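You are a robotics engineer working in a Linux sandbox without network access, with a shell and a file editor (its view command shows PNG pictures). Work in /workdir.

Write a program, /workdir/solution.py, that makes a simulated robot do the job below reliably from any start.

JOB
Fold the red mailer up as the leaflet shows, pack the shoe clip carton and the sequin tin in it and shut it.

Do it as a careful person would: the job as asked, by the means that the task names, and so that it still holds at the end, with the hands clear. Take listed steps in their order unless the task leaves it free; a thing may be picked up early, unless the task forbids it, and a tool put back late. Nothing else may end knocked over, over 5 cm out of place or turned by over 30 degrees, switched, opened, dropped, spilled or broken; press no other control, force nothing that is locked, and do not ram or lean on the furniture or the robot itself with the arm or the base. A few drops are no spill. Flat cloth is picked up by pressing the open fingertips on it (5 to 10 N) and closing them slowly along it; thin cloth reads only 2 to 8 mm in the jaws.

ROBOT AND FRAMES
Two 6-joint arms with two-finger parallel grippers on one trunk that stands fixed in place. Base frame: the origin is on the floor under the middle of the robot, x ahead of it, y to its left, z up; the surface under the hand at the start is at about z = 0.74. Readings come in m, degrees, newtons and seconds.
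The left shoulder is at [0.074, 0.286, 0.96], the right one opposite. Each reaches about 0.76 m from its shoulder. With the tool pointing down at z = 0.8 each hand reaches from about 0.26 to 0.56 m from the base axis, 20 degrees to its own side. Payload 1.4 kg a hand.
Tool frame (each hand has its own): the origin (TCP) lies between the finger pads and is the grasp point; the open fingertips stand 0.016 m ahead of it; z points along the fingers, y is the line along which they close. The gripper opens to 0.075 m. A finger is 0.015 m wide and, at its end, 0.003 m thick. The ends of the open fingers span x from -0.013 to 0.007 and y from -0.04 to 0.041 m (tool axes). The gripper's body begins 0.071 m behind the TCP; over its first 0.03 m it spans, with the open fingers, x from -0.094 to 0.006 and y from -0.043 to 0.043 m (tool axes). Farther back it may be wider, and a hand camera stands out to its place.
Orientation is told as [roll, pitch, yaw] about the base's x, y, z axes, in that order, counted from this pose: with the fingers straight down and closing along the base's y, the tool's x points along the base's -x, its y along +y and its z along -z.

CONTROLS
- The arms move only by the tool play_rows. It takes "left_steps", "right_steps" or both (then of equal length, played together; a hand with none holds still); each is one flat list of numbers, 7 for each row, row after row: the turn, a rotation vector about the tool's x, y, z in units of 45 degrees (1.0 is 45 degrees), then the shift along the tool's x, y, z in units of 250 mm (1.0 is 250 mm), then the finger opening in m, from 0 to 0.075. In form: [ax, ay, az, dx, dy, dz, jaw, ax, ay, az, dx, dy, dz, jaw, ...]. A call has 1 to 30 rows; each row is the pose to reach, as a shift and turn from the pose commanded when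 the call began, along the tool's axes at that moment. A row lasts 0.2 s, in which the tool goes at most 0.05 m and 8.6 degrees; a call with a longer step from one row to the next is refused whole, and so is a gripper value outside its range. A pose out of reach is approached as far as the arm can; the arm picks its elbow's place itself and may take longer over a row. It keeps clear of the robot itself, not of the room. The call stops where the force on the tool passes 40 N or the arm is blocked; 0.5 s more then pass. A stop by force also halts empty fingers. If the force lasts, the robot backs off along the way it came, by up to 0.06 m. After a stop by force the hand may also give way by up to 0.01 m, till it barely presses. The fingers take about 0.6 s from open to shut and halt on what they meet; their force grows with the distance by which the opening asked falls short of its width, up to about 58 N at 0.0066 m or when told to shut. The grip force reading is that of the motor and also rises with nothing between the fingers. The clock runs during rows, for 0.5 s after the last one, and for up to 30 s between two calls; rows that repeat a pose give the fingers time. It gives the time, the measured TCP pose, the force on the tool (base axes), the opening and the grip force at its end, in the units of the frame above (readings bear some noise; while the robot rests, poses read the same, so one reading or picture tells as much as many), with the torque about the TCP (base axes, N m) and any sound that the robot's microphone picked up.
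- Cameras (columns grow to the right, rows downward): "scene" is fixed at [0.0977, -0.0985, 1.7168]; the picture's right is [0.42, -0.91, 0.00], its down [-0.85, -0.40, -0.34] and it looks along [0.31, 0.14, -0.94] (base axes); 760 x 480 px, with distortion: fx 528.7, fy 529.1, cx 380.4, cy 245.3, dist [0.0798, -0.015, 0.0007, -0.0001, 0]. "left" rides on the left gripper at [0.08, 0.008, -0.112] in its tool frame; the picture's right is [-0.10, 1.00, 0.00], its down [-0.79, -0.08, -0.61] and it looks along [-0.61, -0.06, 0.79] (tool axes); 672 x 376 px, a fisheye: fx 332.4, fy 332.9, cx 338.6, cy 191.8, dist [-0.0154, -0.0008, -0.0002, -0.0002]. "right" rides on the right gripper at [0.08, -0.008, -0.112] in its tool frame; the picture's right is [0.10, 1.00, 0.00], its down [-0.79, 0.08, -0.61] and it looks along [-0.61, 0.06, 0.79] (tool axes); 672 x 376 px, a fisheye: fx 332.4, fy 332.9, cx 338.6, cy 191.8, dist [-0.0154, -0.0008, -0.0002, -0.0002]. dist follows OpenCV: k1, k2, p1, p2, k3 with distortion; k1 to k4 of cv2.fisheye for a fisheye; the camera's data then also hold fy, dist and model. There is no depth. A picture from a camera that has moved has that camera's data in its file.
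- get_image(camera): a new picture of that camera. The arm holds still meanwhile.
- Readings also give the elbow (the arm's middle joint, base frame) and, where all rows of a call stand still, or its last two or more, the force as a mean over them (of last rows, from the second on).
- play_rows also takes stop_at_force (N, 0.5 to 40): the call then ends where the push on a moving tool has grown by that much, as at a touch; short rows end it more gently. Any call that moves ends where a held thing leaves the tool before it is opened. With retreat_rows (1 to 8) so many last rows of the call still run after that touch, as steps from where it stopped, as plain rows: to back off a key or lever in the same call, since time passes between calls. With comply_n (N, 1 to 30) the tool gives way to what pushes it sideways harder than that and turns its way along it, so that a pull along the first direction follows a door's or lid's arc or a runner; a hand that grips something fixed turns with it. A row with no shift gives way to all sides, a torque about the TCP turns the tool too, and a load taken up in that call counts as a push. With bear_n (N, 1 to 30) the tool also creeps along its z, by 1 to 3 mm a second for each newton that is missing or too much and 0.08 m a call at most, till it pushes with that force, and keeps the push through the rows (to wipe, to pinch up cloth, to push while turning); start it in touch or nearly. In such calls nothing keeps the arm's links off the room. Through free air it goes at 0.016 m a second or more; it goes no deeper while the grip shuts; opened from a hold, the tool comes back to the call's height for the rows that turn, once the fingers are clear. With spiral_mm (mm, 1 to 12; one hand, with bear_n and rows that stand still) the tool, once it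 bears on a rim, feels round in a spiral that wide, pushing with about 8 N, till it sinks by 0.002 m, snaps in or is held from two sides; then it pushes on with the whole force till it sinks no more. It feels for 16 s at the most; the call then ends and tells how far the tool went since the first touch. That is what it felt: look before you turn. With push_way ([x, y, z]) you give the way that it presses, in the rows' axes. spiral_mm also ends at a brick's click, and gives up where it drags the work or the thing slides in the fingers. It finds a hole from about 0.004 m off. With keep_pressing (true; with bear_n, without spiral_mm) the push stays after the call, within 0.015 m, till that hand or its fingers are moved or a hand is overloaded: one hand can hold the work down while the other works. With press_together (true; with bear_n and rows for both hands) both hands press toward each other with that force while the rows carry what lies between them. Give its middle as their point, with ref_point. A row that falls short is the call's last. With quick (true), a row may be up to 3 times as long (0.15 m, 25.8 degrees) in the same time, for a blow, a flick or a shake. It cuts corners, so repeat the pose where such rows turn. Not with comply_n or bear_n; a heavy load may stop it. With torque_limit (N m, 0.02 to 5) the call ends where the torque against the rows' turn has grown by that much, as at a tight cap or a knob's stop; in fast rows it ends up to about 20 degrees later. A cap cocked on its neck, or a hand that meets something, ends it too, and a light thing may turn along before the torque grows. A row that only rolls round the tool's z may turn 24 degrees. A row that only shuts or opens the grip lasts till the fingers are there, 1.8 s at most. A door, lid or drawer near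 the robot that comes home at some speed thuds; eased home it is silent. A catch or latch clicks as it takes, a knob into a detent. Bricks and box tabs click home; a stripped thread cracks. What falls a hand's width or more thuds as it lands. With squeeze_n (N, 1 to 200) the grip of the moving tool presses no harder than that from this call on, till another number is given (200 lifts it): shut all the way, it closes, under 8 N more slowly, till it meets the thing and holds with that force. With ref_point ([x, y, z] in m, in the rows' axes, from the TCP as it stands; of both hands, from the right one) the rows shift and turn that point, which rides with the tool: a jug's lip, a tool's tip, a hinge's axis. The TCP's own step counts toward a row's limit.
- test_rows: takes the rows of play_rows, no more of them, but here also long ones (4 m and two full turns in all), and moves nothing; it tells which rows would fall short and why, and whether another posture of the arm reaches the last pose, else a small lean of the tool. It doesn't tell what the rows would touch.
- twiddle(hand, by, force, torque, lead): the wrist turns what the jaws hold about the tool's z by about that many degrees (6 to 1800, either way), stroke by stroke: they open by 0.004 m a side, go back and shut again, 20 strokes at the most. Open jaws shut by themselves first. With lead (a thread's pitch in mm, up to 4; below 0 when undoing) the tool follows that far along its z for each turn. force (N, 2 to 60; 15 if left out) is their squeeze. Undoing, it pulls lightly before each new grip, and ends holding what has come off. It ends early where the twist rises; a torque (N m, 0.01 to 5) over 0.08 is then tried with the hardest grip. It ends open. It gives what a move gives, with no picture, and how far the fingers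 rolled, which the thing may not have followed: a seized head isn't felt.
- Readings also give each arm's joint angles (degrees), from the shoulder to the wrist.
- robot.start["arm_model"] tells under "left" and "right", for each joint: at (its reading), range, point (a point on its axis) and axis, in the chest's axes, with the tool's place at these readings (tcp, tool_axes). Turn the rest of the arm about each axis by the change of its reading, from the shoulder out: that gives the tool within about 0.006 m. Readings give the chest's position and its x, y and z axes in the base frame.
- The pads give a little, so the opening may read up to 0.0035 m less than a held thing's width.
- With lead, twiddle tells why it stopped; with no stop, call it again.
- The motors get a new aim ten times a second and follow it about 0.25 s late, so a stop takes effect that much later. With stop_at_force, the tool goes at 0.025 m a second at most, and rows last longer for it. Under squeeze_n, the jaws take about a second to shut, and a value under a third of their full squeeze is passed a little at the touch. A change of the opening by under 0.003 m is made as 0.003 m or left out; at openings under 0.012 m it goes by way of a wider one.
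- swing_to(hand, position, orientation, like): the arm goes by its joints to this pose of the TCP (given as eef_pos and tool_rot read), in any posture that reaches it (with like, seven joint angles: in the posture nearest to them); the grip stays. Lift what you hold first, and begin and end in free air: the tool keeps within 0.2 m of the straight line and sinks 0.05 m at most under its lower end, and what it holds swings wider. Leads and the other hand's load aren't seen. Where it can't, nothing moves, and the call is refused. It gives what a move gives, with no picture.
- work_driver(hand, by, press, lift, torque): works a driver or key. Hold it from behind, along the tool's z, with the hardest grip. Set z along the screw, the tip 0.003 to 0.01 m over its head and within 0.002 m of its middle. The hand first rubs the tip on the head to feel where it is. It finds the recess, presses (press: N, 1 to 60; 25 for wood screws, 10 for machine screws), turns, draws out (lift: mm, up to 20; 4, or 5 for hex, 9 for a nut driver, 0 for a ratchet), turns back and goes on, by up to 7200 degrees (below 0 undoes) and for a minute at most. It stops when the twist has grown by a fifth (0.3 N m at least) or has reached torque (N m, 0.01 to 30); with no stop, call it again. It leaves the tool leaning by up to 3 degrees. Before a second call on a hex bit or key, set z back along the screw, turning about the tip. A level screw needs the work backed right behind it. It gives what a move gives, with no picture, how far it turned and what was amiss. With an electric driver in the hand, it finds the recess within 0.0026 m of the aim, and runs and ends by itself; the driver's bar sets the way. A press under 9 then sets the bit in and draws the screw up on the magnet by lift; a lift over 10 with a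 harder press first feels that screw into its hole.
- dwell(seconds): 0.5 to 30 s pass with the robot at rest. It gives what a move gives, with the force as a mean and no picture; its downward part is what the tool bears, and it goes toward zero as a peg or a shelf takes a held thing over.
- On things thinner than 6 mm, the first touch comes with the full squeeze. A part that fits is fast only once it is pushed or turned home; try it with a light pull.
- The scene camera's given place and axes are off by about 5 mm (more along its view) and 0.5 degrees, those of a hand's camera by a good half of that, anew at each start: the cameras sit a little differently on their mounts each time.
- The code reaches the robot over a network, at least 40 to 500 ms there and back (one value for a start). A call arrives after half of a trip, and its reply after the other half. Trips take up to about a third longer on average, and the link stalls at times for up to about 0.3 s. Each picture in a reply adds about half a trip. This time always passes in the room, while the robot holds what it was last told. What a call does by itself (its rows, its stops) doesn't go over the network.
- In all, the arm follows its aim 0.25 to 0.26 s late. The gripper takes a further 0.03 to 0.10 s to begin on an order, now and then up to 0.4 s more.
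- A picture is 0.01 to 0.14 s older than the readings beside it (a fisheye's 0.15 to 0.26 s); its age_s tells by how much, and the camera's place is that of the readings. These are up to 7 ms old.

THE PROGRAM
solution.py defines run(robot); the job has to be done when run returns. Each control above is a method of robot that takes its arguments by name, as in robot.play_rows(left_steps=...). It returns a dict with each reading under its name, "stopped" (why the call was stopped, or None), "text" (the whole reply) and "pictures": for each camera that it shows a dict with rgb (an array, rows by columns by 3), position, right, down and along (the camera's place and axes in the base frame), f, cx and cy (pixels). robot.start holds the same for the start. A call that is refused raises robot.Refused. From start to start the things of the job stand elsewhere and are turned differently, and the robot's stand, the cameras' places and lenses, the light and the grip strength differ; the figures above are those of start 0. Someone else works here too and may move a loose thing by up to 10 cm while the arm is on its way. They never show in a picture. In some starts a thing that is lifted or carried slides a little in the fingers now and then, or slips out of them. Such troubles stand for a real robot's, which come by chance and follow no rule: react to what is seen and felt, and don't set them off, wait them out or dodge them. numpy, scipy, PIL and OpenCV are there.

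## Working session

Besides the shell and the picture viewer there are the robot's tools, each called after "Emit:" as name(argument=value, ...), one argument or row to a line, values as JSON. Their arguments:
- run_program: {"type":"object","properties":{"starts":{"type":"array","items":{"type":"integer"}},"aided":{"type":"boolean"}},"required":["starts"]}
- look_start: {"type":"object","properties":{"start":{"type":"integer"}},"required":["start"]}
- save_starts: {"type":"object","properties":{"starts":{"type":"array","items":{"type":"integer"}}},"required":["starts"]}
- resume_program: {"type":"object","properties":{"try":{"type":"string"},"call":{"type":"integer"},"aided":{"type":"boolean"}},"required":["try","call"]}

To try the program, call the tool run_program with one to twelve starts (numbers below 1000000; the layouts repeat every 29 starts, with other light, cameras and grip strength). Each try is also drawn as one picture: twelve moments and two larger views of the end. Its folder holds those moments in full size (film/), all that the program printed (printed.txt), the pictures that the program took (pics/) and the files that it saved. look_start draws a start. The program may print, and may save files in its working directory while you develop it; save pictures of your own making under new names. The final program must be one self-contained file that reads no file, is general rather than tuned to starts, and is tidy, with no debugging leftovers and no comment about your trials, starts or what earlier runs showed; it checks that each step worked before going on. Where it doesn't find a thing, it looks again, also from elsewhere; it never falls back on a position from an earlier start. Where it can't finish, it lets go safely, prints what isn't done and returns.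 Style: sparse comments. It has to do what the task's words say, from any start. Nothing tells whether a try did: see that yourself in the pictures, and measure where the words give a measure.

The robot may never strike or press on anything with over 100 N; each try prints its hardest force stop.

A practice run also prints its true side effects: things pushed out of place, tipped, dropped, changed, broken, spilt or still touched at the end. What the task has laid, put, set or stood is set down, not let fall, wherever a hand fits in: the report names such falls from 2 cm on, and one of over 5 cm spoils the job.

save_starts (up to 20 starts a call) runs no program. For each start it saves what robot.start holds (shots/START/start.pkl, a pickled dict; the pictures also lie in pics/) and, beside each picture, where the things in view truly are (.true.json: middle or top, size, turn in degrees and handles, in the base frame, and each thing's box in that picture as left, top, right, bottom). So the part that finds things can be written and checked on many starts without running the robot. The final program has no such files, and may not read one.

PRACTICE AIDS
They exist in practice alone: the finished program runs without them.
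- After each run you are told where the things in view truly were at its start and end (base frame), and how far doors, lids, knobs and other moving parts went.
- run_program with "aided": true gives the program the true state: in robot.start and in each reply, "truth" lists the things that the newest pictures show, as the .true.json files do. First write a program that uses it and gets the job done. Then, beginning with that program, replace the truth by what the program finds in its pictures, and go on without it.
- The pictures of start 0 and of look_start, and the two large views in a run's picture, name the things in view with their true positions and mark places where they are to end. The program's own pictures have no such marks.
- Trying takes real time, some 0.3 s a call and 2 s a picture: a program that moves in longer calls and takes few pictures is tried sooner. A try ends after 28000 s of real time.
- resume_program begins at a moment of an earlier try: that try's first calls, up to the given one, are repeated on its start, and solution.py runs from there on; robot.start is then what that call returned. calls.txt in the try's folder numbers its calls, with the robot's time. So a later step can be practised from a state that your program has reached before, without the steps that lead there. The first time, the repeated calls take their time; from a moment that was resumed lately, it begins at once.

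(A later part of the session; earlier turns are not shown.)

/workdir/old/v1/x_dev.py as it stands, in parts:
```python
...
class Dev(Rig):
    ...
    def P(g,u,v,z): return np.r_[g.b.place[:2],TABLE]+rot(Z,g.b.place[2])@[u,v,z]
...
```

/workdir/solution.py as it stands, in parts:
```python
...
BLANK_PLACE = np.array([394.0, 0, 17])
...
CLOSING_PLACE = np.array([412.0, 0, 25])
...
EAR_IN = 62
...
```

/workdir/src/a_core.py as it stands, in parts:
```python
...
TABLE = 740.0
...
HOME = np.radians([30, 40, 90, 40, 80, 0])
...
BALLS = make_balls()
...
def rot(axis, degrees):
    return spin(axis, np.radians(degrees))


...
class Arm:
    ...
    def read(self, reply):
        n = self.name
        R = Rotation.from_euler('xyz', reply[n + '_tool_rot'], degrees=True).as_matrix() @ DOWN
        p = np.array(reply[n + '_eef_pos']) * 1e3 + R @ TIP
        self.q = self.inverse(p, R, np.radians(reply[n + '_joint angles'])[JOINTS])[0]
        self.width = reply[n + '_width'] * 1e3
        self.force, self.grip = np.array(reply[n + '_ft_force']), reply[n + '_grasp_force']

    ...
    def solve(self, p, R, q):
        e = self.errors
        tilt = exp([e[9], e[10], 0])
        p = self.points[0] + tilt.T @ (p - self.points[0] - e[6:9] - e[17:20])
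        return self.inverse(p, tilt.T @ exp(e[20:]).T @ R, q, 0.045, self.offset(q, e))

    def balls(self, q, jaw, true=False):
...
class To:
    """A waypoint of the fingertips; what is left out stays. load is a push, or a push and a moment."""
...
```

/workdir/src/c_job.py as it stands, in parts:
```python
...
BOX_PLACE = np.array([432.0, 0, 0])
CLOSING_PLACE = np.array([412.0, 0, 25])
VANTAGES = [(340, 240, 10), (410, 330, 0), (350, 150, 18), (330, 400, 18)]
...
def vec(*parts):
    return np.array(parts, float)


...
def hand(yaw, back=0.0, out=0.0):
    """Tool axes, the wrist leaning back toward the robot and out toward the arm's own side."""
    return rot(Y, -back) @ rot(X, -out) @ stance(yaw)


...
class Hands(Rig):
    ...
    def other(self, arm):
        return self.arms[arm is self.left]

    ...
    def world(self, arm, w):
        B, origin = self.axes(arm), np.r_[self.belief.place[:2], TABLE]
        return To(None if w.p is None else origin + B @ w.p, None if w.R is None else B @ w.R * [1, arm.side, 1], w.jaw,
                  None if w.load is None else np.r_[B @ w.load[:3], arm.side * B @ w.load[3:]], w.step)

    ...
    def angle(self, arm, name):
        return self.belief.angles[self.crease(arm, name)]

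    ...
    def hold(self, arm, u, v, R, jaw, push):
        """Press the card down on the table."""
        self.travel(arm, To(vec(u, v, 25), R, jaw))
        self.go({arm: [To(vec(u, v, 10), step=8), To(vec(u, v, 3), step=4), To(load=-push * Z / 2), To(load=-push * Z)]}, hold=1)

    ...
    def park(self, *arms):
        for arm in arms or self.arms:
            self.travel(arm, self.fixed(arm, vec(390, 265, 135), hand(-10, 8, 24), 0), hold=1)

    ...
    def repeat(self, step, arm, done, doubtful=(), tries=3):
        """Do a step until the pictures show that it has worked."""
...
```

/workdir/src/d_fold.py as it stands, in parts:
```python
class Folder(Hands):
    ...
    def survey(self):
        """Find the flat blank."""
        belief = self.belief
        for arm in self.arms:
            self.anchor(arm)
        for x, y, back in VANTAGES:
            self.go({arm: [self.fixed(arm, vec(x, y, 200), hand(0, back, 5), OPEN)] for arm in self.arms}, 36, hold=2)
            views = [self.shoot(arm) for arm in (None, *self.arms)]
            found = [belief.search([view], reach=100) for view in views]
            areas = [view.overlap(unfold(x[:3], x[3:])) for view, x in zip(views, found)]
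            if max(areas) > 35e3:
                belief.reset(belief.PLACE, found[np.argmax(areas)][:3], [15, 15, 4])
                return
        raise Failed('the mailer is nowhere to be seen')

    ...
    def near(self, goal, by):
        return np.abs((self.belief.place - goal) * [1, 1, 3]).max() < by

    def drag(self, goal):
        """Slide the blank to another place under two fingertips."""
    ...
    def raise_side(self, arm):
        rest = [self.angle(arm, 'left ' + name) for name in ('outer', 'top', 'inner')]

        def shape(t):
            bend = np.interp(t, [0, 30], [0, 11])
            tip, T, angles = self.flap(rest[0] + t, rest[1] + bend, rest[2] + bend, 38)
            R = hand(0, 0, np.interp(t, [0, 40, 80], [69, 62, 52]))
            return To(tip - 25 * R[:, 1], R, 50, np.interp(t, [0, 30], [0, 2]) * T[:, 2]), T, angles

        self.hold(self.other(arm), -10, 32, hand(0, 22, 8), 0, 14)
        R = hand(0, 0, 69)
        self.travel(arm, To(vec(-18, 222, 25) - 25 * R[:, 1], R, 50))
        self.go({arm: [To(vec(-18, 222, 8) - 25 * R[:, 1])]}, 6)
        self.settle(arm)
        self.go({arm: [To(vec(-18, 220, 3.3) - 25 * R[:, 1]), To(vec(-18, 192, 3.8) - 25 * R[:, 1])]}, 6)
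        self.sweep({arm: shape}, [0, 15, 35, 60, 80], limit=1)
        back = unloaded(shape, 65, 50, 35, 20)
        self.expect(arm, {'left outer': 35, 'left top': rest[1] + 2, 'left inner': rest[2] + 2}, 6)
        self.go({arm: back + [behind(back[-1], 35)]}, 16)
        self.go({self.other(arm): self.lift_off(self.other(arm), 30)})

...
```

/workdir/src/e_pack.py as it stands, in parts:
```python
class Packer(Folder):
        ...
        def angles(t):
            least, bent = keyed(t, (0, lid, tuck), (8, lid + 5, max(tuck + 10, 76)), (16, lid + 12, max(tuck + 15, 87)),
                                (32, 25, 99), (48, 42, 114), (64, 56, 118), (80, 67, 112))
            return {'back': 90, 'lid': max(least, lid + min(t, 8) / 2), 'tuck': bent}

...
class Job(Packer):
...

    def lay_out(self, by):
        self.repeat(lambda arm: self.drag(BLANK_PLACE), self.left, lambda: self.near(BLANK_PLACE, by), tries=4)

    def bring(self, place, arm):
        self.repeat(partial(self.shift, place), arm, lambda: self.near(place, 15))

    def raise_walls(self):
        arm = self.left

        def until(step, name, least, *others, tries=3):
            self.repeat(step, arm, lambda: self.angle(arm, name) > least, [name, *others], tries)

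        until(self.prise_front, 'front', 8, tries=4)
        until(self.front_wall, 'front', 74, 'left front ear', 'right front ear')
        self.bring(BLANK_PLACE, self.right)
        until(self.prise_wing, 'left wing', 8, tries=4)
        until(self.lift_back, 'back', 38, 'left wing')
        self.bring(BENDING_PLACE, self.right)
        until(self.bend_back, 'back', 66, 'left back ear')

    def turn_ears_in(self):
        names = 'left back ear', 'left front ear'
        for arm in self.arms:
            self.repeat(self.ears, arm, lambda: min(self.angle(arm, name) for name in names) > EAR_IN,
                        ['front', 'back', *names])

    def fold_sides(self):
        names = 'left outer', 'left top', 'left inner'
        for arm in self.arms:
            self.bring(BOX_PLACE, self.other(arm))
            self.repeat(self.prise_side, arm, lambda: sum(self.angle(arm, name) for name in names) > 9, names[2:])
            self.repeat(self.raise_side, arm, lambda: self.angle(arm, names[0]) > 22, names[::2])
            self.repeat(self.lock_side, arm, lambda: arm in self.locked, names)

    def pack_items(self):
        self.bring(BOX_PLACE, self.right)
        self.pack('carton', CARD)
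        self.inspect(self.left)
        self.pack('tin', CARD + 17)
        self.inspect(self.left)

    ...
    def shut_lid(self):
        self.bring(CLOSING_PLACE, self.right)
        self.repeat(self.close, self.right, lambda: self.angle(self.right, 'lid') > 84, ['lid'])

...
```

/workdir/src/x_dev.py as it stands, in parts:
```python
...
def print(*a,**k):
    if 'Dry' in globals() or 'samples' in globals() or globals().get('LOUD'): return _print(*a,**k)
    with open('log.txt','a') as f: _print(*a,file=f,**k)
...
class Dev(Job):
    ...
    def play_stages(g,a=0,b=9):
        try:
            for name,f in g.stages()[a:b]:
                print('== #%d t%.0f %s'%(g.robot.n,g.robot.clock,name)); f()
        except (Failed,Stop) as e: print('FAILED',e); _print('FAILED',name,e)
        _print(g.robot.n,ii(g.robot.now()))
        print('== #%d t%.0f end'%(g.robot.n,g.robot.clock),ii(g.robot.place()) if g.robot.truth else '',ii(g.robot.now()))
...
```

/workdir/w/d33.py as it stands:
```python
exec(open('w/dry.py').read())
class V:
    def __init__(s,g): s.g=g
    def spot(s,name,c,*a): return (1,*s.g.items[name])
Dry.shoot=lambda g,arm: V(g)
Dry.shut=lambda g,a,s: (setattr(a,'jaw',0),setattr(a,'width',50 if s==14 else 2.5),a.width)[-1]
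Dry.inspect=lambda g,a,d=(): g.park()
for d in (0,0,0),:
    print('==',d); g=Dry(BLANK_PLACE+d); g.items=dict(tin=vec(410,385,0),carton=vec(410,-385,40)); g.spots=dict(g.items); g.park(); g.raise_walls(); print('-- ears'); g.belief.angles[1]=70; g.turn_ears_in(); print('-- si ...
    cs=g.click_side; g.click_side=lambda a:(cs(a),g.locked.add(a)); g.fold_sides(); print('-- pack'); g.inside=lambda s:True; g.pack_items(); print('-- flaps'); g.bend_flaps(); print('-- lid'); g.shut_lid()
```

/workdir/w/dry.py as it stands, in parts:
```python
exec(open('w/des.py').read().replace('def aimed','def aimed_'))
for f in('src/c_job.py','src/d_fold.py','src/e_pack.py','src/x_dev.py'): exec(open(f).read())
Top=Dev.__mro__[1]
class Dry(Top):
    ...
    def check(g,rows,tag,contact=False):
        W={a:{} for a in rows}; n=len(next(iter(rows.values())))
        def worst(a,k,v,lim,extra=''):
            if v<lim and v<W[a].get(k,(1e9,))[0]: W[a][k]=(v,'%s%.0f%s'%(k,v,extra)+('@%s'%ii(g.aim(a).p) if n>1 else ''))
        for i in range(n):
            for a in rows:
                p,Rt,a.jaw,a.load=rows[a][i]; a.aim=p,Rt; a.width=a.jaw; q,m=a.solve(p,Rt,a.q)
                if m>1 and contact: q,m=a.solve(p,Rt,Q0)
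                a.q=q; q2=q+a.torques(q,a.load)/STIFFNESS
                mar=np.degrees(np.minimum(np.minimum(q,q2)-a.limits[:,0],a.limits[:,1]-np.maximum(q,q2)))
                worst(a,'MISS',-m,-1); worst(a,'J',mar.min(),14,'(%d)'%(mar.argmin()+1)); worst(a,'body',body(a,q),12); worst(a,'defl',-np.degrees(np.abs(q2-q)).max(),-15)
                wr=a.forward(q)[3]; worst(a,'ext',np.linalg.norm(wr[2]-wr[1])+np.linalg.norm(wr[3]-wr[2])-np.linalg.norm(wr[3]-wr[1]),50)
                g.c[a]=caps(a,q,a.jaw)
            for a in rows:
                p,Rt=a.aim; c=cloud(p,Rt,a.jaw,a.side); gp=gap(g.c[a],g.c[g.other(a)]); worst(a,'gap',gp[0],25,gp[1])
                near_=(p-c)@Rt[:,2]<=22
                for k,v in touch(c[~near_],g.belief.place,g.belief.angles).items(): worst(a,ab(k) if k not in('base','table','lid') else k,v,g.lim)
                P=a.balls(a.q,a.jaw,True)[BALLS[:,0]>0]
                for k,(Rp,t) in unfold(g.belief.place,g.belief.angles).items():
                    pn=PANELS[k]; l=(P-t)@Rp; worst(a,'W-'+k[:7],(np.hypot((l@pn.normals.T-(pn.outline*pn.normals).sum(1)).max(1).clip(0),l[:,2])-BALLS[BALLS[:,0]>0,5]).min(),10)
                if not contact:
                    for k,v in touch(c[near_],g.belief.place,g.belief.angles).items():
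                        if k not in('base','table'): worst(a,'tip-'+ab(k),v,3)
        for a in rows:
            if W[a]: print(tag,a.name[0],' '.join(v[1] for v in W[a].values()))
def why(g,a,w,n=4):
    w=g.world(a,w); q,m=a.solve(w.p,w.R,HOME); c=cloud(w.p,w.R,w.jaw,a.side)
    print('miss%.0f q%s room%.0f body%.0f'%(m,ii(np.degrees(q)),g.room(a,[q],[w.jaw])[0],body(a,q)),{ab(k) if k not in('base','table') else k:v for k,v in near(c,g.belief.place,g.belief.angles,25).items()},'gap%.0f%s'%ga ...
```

```bash
cd /workdir && python - <<'E'
s=open('w/dry.py').read()
s=s.replace("                P=a.balls(a.q,a.jaw,True)[BALLS[:,0]>0]\n","                P=a.balls(a.q,a.jaw,True); worst(a,'TUB',(np.max([P[:,2]-TABLE-92,400+P[:,1],490-P[:,0]],0)-BALLS[:,5]).min(),15); P=P[BALLS[:,0]>0]\n")
open('w/dry.py','w').write(s)
E
python w/d33.py 2>&1 | grep TUB | cut -c1-200
cat > w/d35.py <<'E'
exec(open('w/dry.py').read())
g=Dry(BOX_PLACE,fr=85,ba=70,lfe=80,rfe=80,lbe=80,rbe=80,lo=90,lt=80,li=99,ri=17,lw=16); g.spots=dict(tin=vec(410,385,0),carton=vec(410,-385,40)); g.park()
a=g.R
for sw in 0,10,15,20,25,30:
  for bk in 0,:
    R_=rot(Z,sw)@hand(0,bk,69); w=To(vec(-18,222,4)-25*R_[:,1],R_,50); print(sw,bk,end=' '); why(g,a,w)
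    w=g.world(a,w); q=a.solve(w.p,w.R,HOME)[0]; P=a.balls(q,50,True); print('   tub',(np.max([P[:,2]-TABLE-92,400+P[:,1],490-P[:,0]],0)-BALLS[:,5]).min().round(), [ (np.maximum(np.hypot(P[:,0]-s[0],P[:,1]-s[1])-55,P[:,2]-TABLE-18)-BALLS[:,5]).min().round() for s in g.spots.values()])
print('holder')
a=g.L
for ba in 55,70:
  g.belief.angles[1]=ba
  for uv,h in (((-10,32),(0,22,8)),((-12,22),(0,24,8)),((-10,20),(0,28,10)),((-10,25),(-90,10,10)),((-10,25),(-90,15,15)),((-10,20),(-90,18,20)),((-10,20),(-60,18,14)),((-10,20),(-30,22,14))):
    print(ba,uv,h,end=' '); why(g,a,To(vec(*uv,3),hand(*h),0))
E
python w/d35.py
```

```text
raise_side:252 r TUB-26@[-18 213 40]
raise_side:254 r table5@[-18 211 27] TUB-23@[-18 211 27]
raise_side:258 r ri3@[-18 142 99] tip-ri0@[-18 142 99] TUB12@[-18 196 91]
0 0 miss0 q[-12 61 90 53 24 -32] room-26 body128 {'ri': 18, 'table': 1} gap478fing/slope
   tub -26.0 [np.float64(533.0), np.float64(14.0)]
10 0 miss0 q[-14 54 106 26 21 -12] room-33 body109 {'ri': 17, 'table': 1} gap477fing/slope
   tub -33.0 [np.float64(533.0), np.float64(13.0)]
15 0 miss0 q[-15 50 115 10 21 0] room-28 body101 {'ri': 17, 'table': 1} gap477fing/slope
   tub -28.0 [np.float64(533.0), np.float64(10.0)]
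20 0 miss0 q[-16 48 123 -7 21 12] room-14 body92 {'ri': 17, 'table': 1} gap477fing/slope
   tub -14.0 [np.float64(533.0), np.float64(6.0)]
25 0 miss0 q[-16 46 130 -23 23 24] room0 body85 {'ri': 16, 'table': 1} gap476fing/slope
   tub 3.0 [np.float64(533.0), np.float64(1.0)]
30 0 miss0 q[-16 46 136 -39 25 35] room0 body67 {'ri': 16, 'table': 1} gap476fing/slope
   tub 22.0 [np.float64(534.0), np.float64(-1.0)]
holder
55 (-10, 32) (0, 22, 8) miss0 q[38 38 108 6 97 35] room-2 body81 {'base': 0, 'fr': 15, 'lfe': 6, 'lo': 4, 'lt': 2, 'li': 3, 'table': 0} gap229l4/rackA
55 (-12, 22) (0, 24, 8) miss0 q[40 38 109 4 99 36] room-2 body75 {'base': 0, 'fr': 10, 'lfe': 12, 'lo': 12, 'lt': 7, 'li': 5, 'table': 0} gap218l4/rackA
55 (-10, 20) (0, 28, 10) miss0 q[40 36 114 -4 99 35] room-3 body72 {'base': 0, 'fr': 7, 'lfe': 10, 'lo': 11, 'lt': 5, 'li': 4, 'table': 0} gap224l4/rackA
55 (-10, 25) (-90, 10, 10) miss0 q[43 43 97 20 89 -48] room-2 body124 {'base': 0, 'fr': 10, 'table': 1} gap180l4/rackA
55 (-10, 25) (-90, 15, 15) miss0 q[43 39 108 7 89 -49] room-2 body101 {'base': 0, 'fr': 4, 'table': 1} gap199l4/rackA
55 (-10, 20) (-90, 18, 20) miss0 q[43 37 114 -2 87 -50] room-2 body87 {'base': 0, 'fr': 0, 'table': 0} gap213l4/rackA
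55 (-10, 20) (-60, 18, 14) miss0 q[42 40 105 7 91 -20] room-2 body111 {'base': 0, 'fr': 3, 'lt': 22, 'li': 22, 'table': 0} gap196l4/rackA
55 (-10, 20) (-30, 22, 14) miss0 q[40 38 108 2 93 7] room-2 body97 {'base': 0, 'fr': 5, 'lfe': 19, 'lo': 12, 'lt': 6, 'li': 7, 'table': 0} gap213l4/rackA
70 (-10, 32) (0, 22, 8) miss0 q[38 38 108 6 97 35] room-2 body81 {'base': 0, 'fr': 15, 'lfe': 6, 'lo': 4, 'lt': 2, 'li': 3, 'table': 0} gap229l4/rackA
70 (-12, 22) (0, 24, 8) miss0 q[40 38 109 4 99 36] room-2 body75 {'base': 0, 'fr': 10, 'lfe': 12, 'lo': 12, 'lt': 7, 'li': 5, 'table': 0} gap218l4/rackA
70 (-10, 20) (0, 28, 10) miss0 q[40 36 114 -4 99 35] room-3 body72 {'base': 0, 'fr': 7, 'lfe': 10, 'lo': 11, 'lt': 5, 'li': 4, 'table': 0} gap224l4/rackA
70 (-10, 25) (-90, 10, 10) miss0 q[43 43 97 20 89 -48] room-2 body124 {'base': 0, 'fr': 10, 'table': 1} gap180l4/rackA
70 (-10, 25) (-90, 15, 15) miss0 q[43 39 108 7 89 -49] room-2 body101 {'base': 0, 'fr': 4, 'table': 1} gap199l4/rackA
70 (-10, 20) (-90, 18, 20) miss0 q[43 37 114 -2 87 -50] room-2 body87 {'base': 0, 'fr': 0, 'table': 0} gap213l4/rackA
70 (-10, 20) (-60, 18, 14) miss0 q[42 40 105 7 91 -20] room-2 body111 {'base': 0, 'fr': 3, 'lt': 22, 'li': 22, 'table': 0} gap196l4/rackA
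70 (-10, 20) (-30, 22, 14) miss0 q[40 38 108 2 93 7] room-2 body97 {'base': 0, 'fr': 5, 'lfe': 19, 'lo': 12, 'lt': 6, 'li': 7, 'table': 0} gap213l4/rackA
```

```bash
cd /workdir && grep -n "def prise_side" -A28 old/v4/d_fold.py; grep -n "def prise" -A25 old/v4/c_job.py | head -40
```

```text
225:    def prise_side(self, arm):
226-        self.prise(arm, (-28, 137.5), Y, hand(0, 18, 0), (7, 14, 21, 28, 35), 15)
227-        self.wait(2)
228-        self.let_go(arm)
229-        self.expect(arm, {'left inner': 17})
230-
231-    def steady(self, arm):
232-        """Take the back wall by its ear and hold it upright."""
233-        def shape(t, ear=90):
234-            T = rot(Y, 90 - t)
235-            at = vec(51.5, 85, CARD / 2) + T @ [-30 * sin(ear), 30 * cos(ear), 18]
236-            return To(at, T @ hand(0, 42, 0), load=np.interp(t, [80, 96], [0, -7]) * Z)
237-
238-        rest = self.angle(arm, 'back')
239-        w = shape(rest, self.angle(arm, 'left back ear'))
240-        self.travel(arm, behind(To(w.p, w.R, 36), 55))
241-        self.go({arm: [To(w.p)]}, 12, hold=1)
242-        self.demand(1 < self.shut(arm, 20) < 12, 'the ear is not between the fingers')
243-        self.go({arm: [shape(t) for t in np.linspace(rest, 96, 4)[1:]] if arm.width < 6 else [To(load=-5 * Z)]}, 8, hold=1)
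244-        self.expect(arm, {'back': 88, 'left back ear': 90})
245-
246-    def flap(self, outer, top, inner, reach):
247-        """A point on the outside of the inner wall, the wall's axes (normal last) and the angles."""
248-        angles = {'left outer': outer, 'left top': top, 'left inner': inner}
249-        return *outside('left inner', (-18, 154.1 + reach), angles), angles
250-
251-    def raise_side(self, arm):
252-        rest = [self.angle(arm, 'left ' + name) for name in ('outer', 'top', 'inner')]
253-
259:    def prise(self, arm, pin, way, R, rolls, squeeze=24):
260-        """Pin the card with one finger, catch its edge with the other and roll the hand to lift that edge."""
261-        def rolled(angle, width, jaw=None):
262-            T = rot(np.cross(way, Z), angle)
263-            half = width / 2 * T @ way
264-            at = vec(*pin, CARD + 6 * abs(R[2, 0])) + half + (71 - width) / 2 * way * (angle > 0)
265-            return To(at, T @ R, jaw, np.r_[-20 * Z, np.cross(half, 20 * Z) * (1 if angle > 0 else 0.2)])
266-
267-        w = rolled(-2, OPEN)
268-        self.travel(arm, To(w.p + 45 * Z, w.R, OPEN))
269-        self.go({arm: [To(w.p + 30 * Z, step=12)]}, hold=2)
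270-        self.look(arm)
271-        self.go({arm: [To(w.p + 7 * Z, w.R)]}, 6)
272-        self.settle(arm)
273-        self.go({arm: [To(w.p, step=4), w]}, hold=1)
274-        self.go({arm: [rolled(-2, 71, jaw=0)]}, hold=5, squeeze_n=squeeze)
275-        for angle in rolls:
276-            self.go({arm: [rolled(angle, max(arm.width, 50))]}, 6)
277-            self.demand(arm.width > 38, 'the edge slipped from under the finger')
278-
279-    def let_go(self, arm):
280-        load = np.r_[self.axes(arm).T @ arm.load[:3], arm.side * self.axes(arm).T @ arm.load[3:]]
281-        w = self.aim(arm)
282-        self.go({arm: [To(load=load / 4), To(jaw=min(OPEN, max(arm.width, 50) + 6), load=0 * Z), To(),
283-                       To(w.p - 15 * w.R[:, 2], step=8), To(w.p - 25 * w.R[:, 2] + 10 * Z)]})
```

```bash
cd /workdir && python - <<'E'
s=open('src/d_fold.py').read()
s=s.replace("self.hold(self.other(arm), -10, 32, hand(0, 22, 8), 0, 14)","self.hold(self.other(arm), -6, 28, hand(-90, 10, 12), 0, 14)")
open('src/d_fold.py','w').write(s)
s=open('src/e_pack.py').read()
s=s.replace("""        for arm in self.arms:
            self.bring(BOX_PLACE, self.other(arm))
            self.repeat(self.prise_side""","""        for arm, place in zip(self.arms, SIDE_PLACES):
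            self.bring(place, self.other(arm))
            self.repeat(self.prise_side""")
open('src/e_pack.py','w').write(s)
s=open('src/c_job.py').read()
s=s.replace("CLOSING_PLACE =","SIDE_PLACES = BOX_PLACE, BOX_PLACE + 42 * Y\nCLOSING_PLACE =")
open('src/c_job.py','w').write(s)
E
python w/d33.py 2>&1 | sed -n '/-- sides/,/-- pack/p' | grep -v "click_side:294\|^prise:27[67]" | cut -c1-200
```

```text
-- sides
prise:278 l tip-lo0 tip-lt0 tip-li0
prise:280 l tip-lo0@[-28 178 6] tip-lt0@[-28 178 6] tip-li3@[-28 178 6]
prise:280 l tip-lo1 tip-lt0
prise:280 l tip-lo1@[-28 177 16] tip-lt0@[-28 177 16] lfe0@[-28 174 23] fr8@[-28 174 23] lbe3@[-28 174 23]
prise:283 l fr1@[-33 165 35] lfe0@[-28 174 23] lbe0@[-28 174 23] tip-lo0@[-28 174 23] tip-lt1@[-28 174 23]
raise_side:254 l table5@[-18 211 27]
  sweep80 l gap20slope/l4
raise_side:258 l li3@[-18 142 99] tip-li0@[-18 142 99]
steady:232 r rfe0@[20 85 16] rbe4@[20 85 16] tip-rbe0@[24 85 23]
  sweep145 l lw5
  sweep165 l lw3
  sweep185 l lw5
  sweep220 l lfe6 lo4 lt4
  sweep260 l lfe1 lo1 lt3 li4 lw4
pinch_side:282 l lfe4@[-12 80 12] lo5@[-12 80 12] lw0@[-12 80 12] lbe5@[-12 80 12] lt7@[-12 80 12] tip-lfe1@[-12 80 12] tip-lbe2@[-12 80 12]
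pinch_side:284 l lbe8@[-12 80 12] lw0@[-12 80 12]
click_side:292 l tip-lo0 tip-lt0 tip-li0
click_side:298 l tip-lo0@[-4 82 62] tip-lt0@[-4 82 62] tip-li0@[-4 82 62] gap20rackC/l4@[-4 82 92]
release:173 r rfe0@[20 85 16] rbe5@[20 85 16] tip-rbe0@[20 85 16]
grip_front:161 l lt7@[-53 38 46] li7@[-53 38 46]
carry:169 l fr0@[-53 10 46] tip-fr0@[-53 10 46] lt7@[-53 38 47] li7@[-53 38 47]
carry:170 l fr0 lt6 li6 tip-fr0
release:173 l fr0@[-53 38 46] lt6@[-53 38 46] li6@[-53 38 46] tip-fr0@[-53 38 46]
prise:278 r tip-ro0 tip-rt0 tip-ri0
prise:280 r tip-ro0@[-28 178 6] tip-rt0@[-28 178 6] tip-ri3@[-28 178 6]
prise:280 r tip-ro1 tip-rt0
prise:280 r tip-ro1@[-28 177 16] tip-rt0@[-28 177 16] rfe0@[-28 174 23] fr8@[-28 174 23] rbe6@[-28 174 23]
prise:283 r fr1@[-33 165 35] rfe0@[-28 174 23] rbe3@[-28 174 23] tip-ro0@[-28 174 23] tip-rt1@[-28 174 23]
raise_side:249 l W-tuck8@[-6 28 3]
raise_side:254 r table5@[-18 211 27]
  sweep80 r gap20fing/rackC rw3
raise_side:258 r ri3@[-18 142 99] tip-ri0@[-18 142 99]
raise_side:259 l W-tuck8@[-6 28 3]
steady:230 l lw0@[22 85 20]
steady:232 l lfe0@[21 85 19] lbe4@[21 85 19] lo0@[21 85 19] lt0@[21 85 19] li0@[21 85 19] lw4@[21 85 19] tip-lbe0@[21 85 19] tip-lo0@[21 85 19] tip-li0@[21 85 19]
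  sweep220 r rfe6 ro4 rt4
  sweep260 r rfe1 ro1 rt3 ri4
pinch_side:282 r rfe4@[-12 80 12] ro5@[-12 80 12] rt7@[-12 80 12] tip-rfe1@[-12 80 12]
click_side:292 r tip-ro0 tip-rt0 tip-ri0
click_side:298 r tip-ro0@[-4 82 62] tip-rt0@[-4 82 62] tip-ri0@[-4 82 62]
release:173 l lfe0@[20 85 16] lbe5@[20 85 16] lo0@[20 85 16] lt0@[20 85 16] li0@[20 85 16] tip-lbe0@[20 85 16] tip-lo0@[20 85 16] tip-li0@[20 85 16]
-- pack
```

```bash
cd /workdir && python - <<'E'
s=open('src/d_fold.py').read()
s=s.replace("-6, 28, hand(-90, 10, 12), 0, 14)","-6, 34, hand(-90, 10, 14), 0, 14)")
open('src/d_fold.py','w').write(s)
s=open('src/e_pack.py').read()
a=s.index("    def lay_out(self, by):"); b=s.index("    def pack_items(self):")
s=s[:a]+'''    def lay_out(self, by):
        self.repeat(lambda arm: self.drag(BLANK_PLACE), self.left, lambda: self.near(BLANK_PLACE, by), tries=4)

    def bring(self, place, arm):
        if self.angle(arm, 'front') < 50:
            self.lay_out(20)
        else:
            self.repeat(partial(self.shift, place), arm, lambda: self.near(place, 15))

    def work(self, place, step, arm, done, doubtful, tries=3):
        """Repeat a step with the mailer at its place each time."""
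        def placed(arm):
            self.bring(place, self.other(arm))
            if not done():
                step(arm)

        self.repeat(placed, arm, done, doubtful, tries)

    def raise_walls(self):
        def until(place, step, name, least, *others, tries=3):
            self.work(place, step, self.left, lambda: self.angle(self.left, name) > least, [name, *others], tries)

        until(BLANK_PLACE, self.prise_front, 'front', 8, tries=4)
        until(BLANK_PLACE, self.front_wall, 'front', 74, 'left front ear', 'right front ear')
        until(BLANK_PLACE, self.prise_wing, 'left wing', 8, tries=4)
        until(BLANK_PLACE, self.lift_back, 'back', 38, 'left wing')
        until(BENDING_PLACE, self.bend_back, 'back', 66, 'left back ear')

    def turn_ears_in(self):
        names = 'left back ear', 'left front ear'
        for arm in self.arms:
            self.repeat(self.ears, arm, lambda: min(self.angle(arm, name) for name in names) > EAR_IN,
                        ['front', 'back', *names])

    def fold_sides(self):
        names = 'left outer', 'left top', 'left inner'
        for arm, place in zip(self.arms, SIDE_PLACES):
            self.work(place, self.prise_side, arm, lambda: sum(self.angle(arm, name) for name in names) > 9, names[2:], 4)
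            self.work(place, self.raise_side, arm, lambda: self.angle(arm, names[0]) > 22, names[::2])
            self.work(place, self.lock_side, arm, lambda: arm in self.locked, names)

'''+s[b:]
s=s.replace("""        self.bring(CLOSING_PLACE, self.right)
        self.repeat(self.close, self.right, lambda: self.angle(self.right, 'lid') > 84, ['lid'])""","""        self.bring(CLOSING_PLACE, self.right)
        self.repeat(self.close, self.right, lambda: self.angle(self.right, 'lid') > 84, ['lid'])""")
open('src/e_pack.py','w').write(s)
E
cat > w/e51.py <<'E'
def run(robot):
    g=Dev(robot); g.play_stages()
E
./mk w/e51.py && python w/d33.py 2>&1 | grep -c . && python w/d33.py 2>&1 | grep "gap\|TUB\|MISS\|Error"
```

```text
144
  sweep80 l gap21fing/rackC
click_side:298 l tip-lo0@[-4 82 62] tip-lt0@[-4 82 62] tip-li0@[-4 82 62] gap20rackC/l4@[-4 82 92]
  sweep80 r gap24fing/rackC rw3
```

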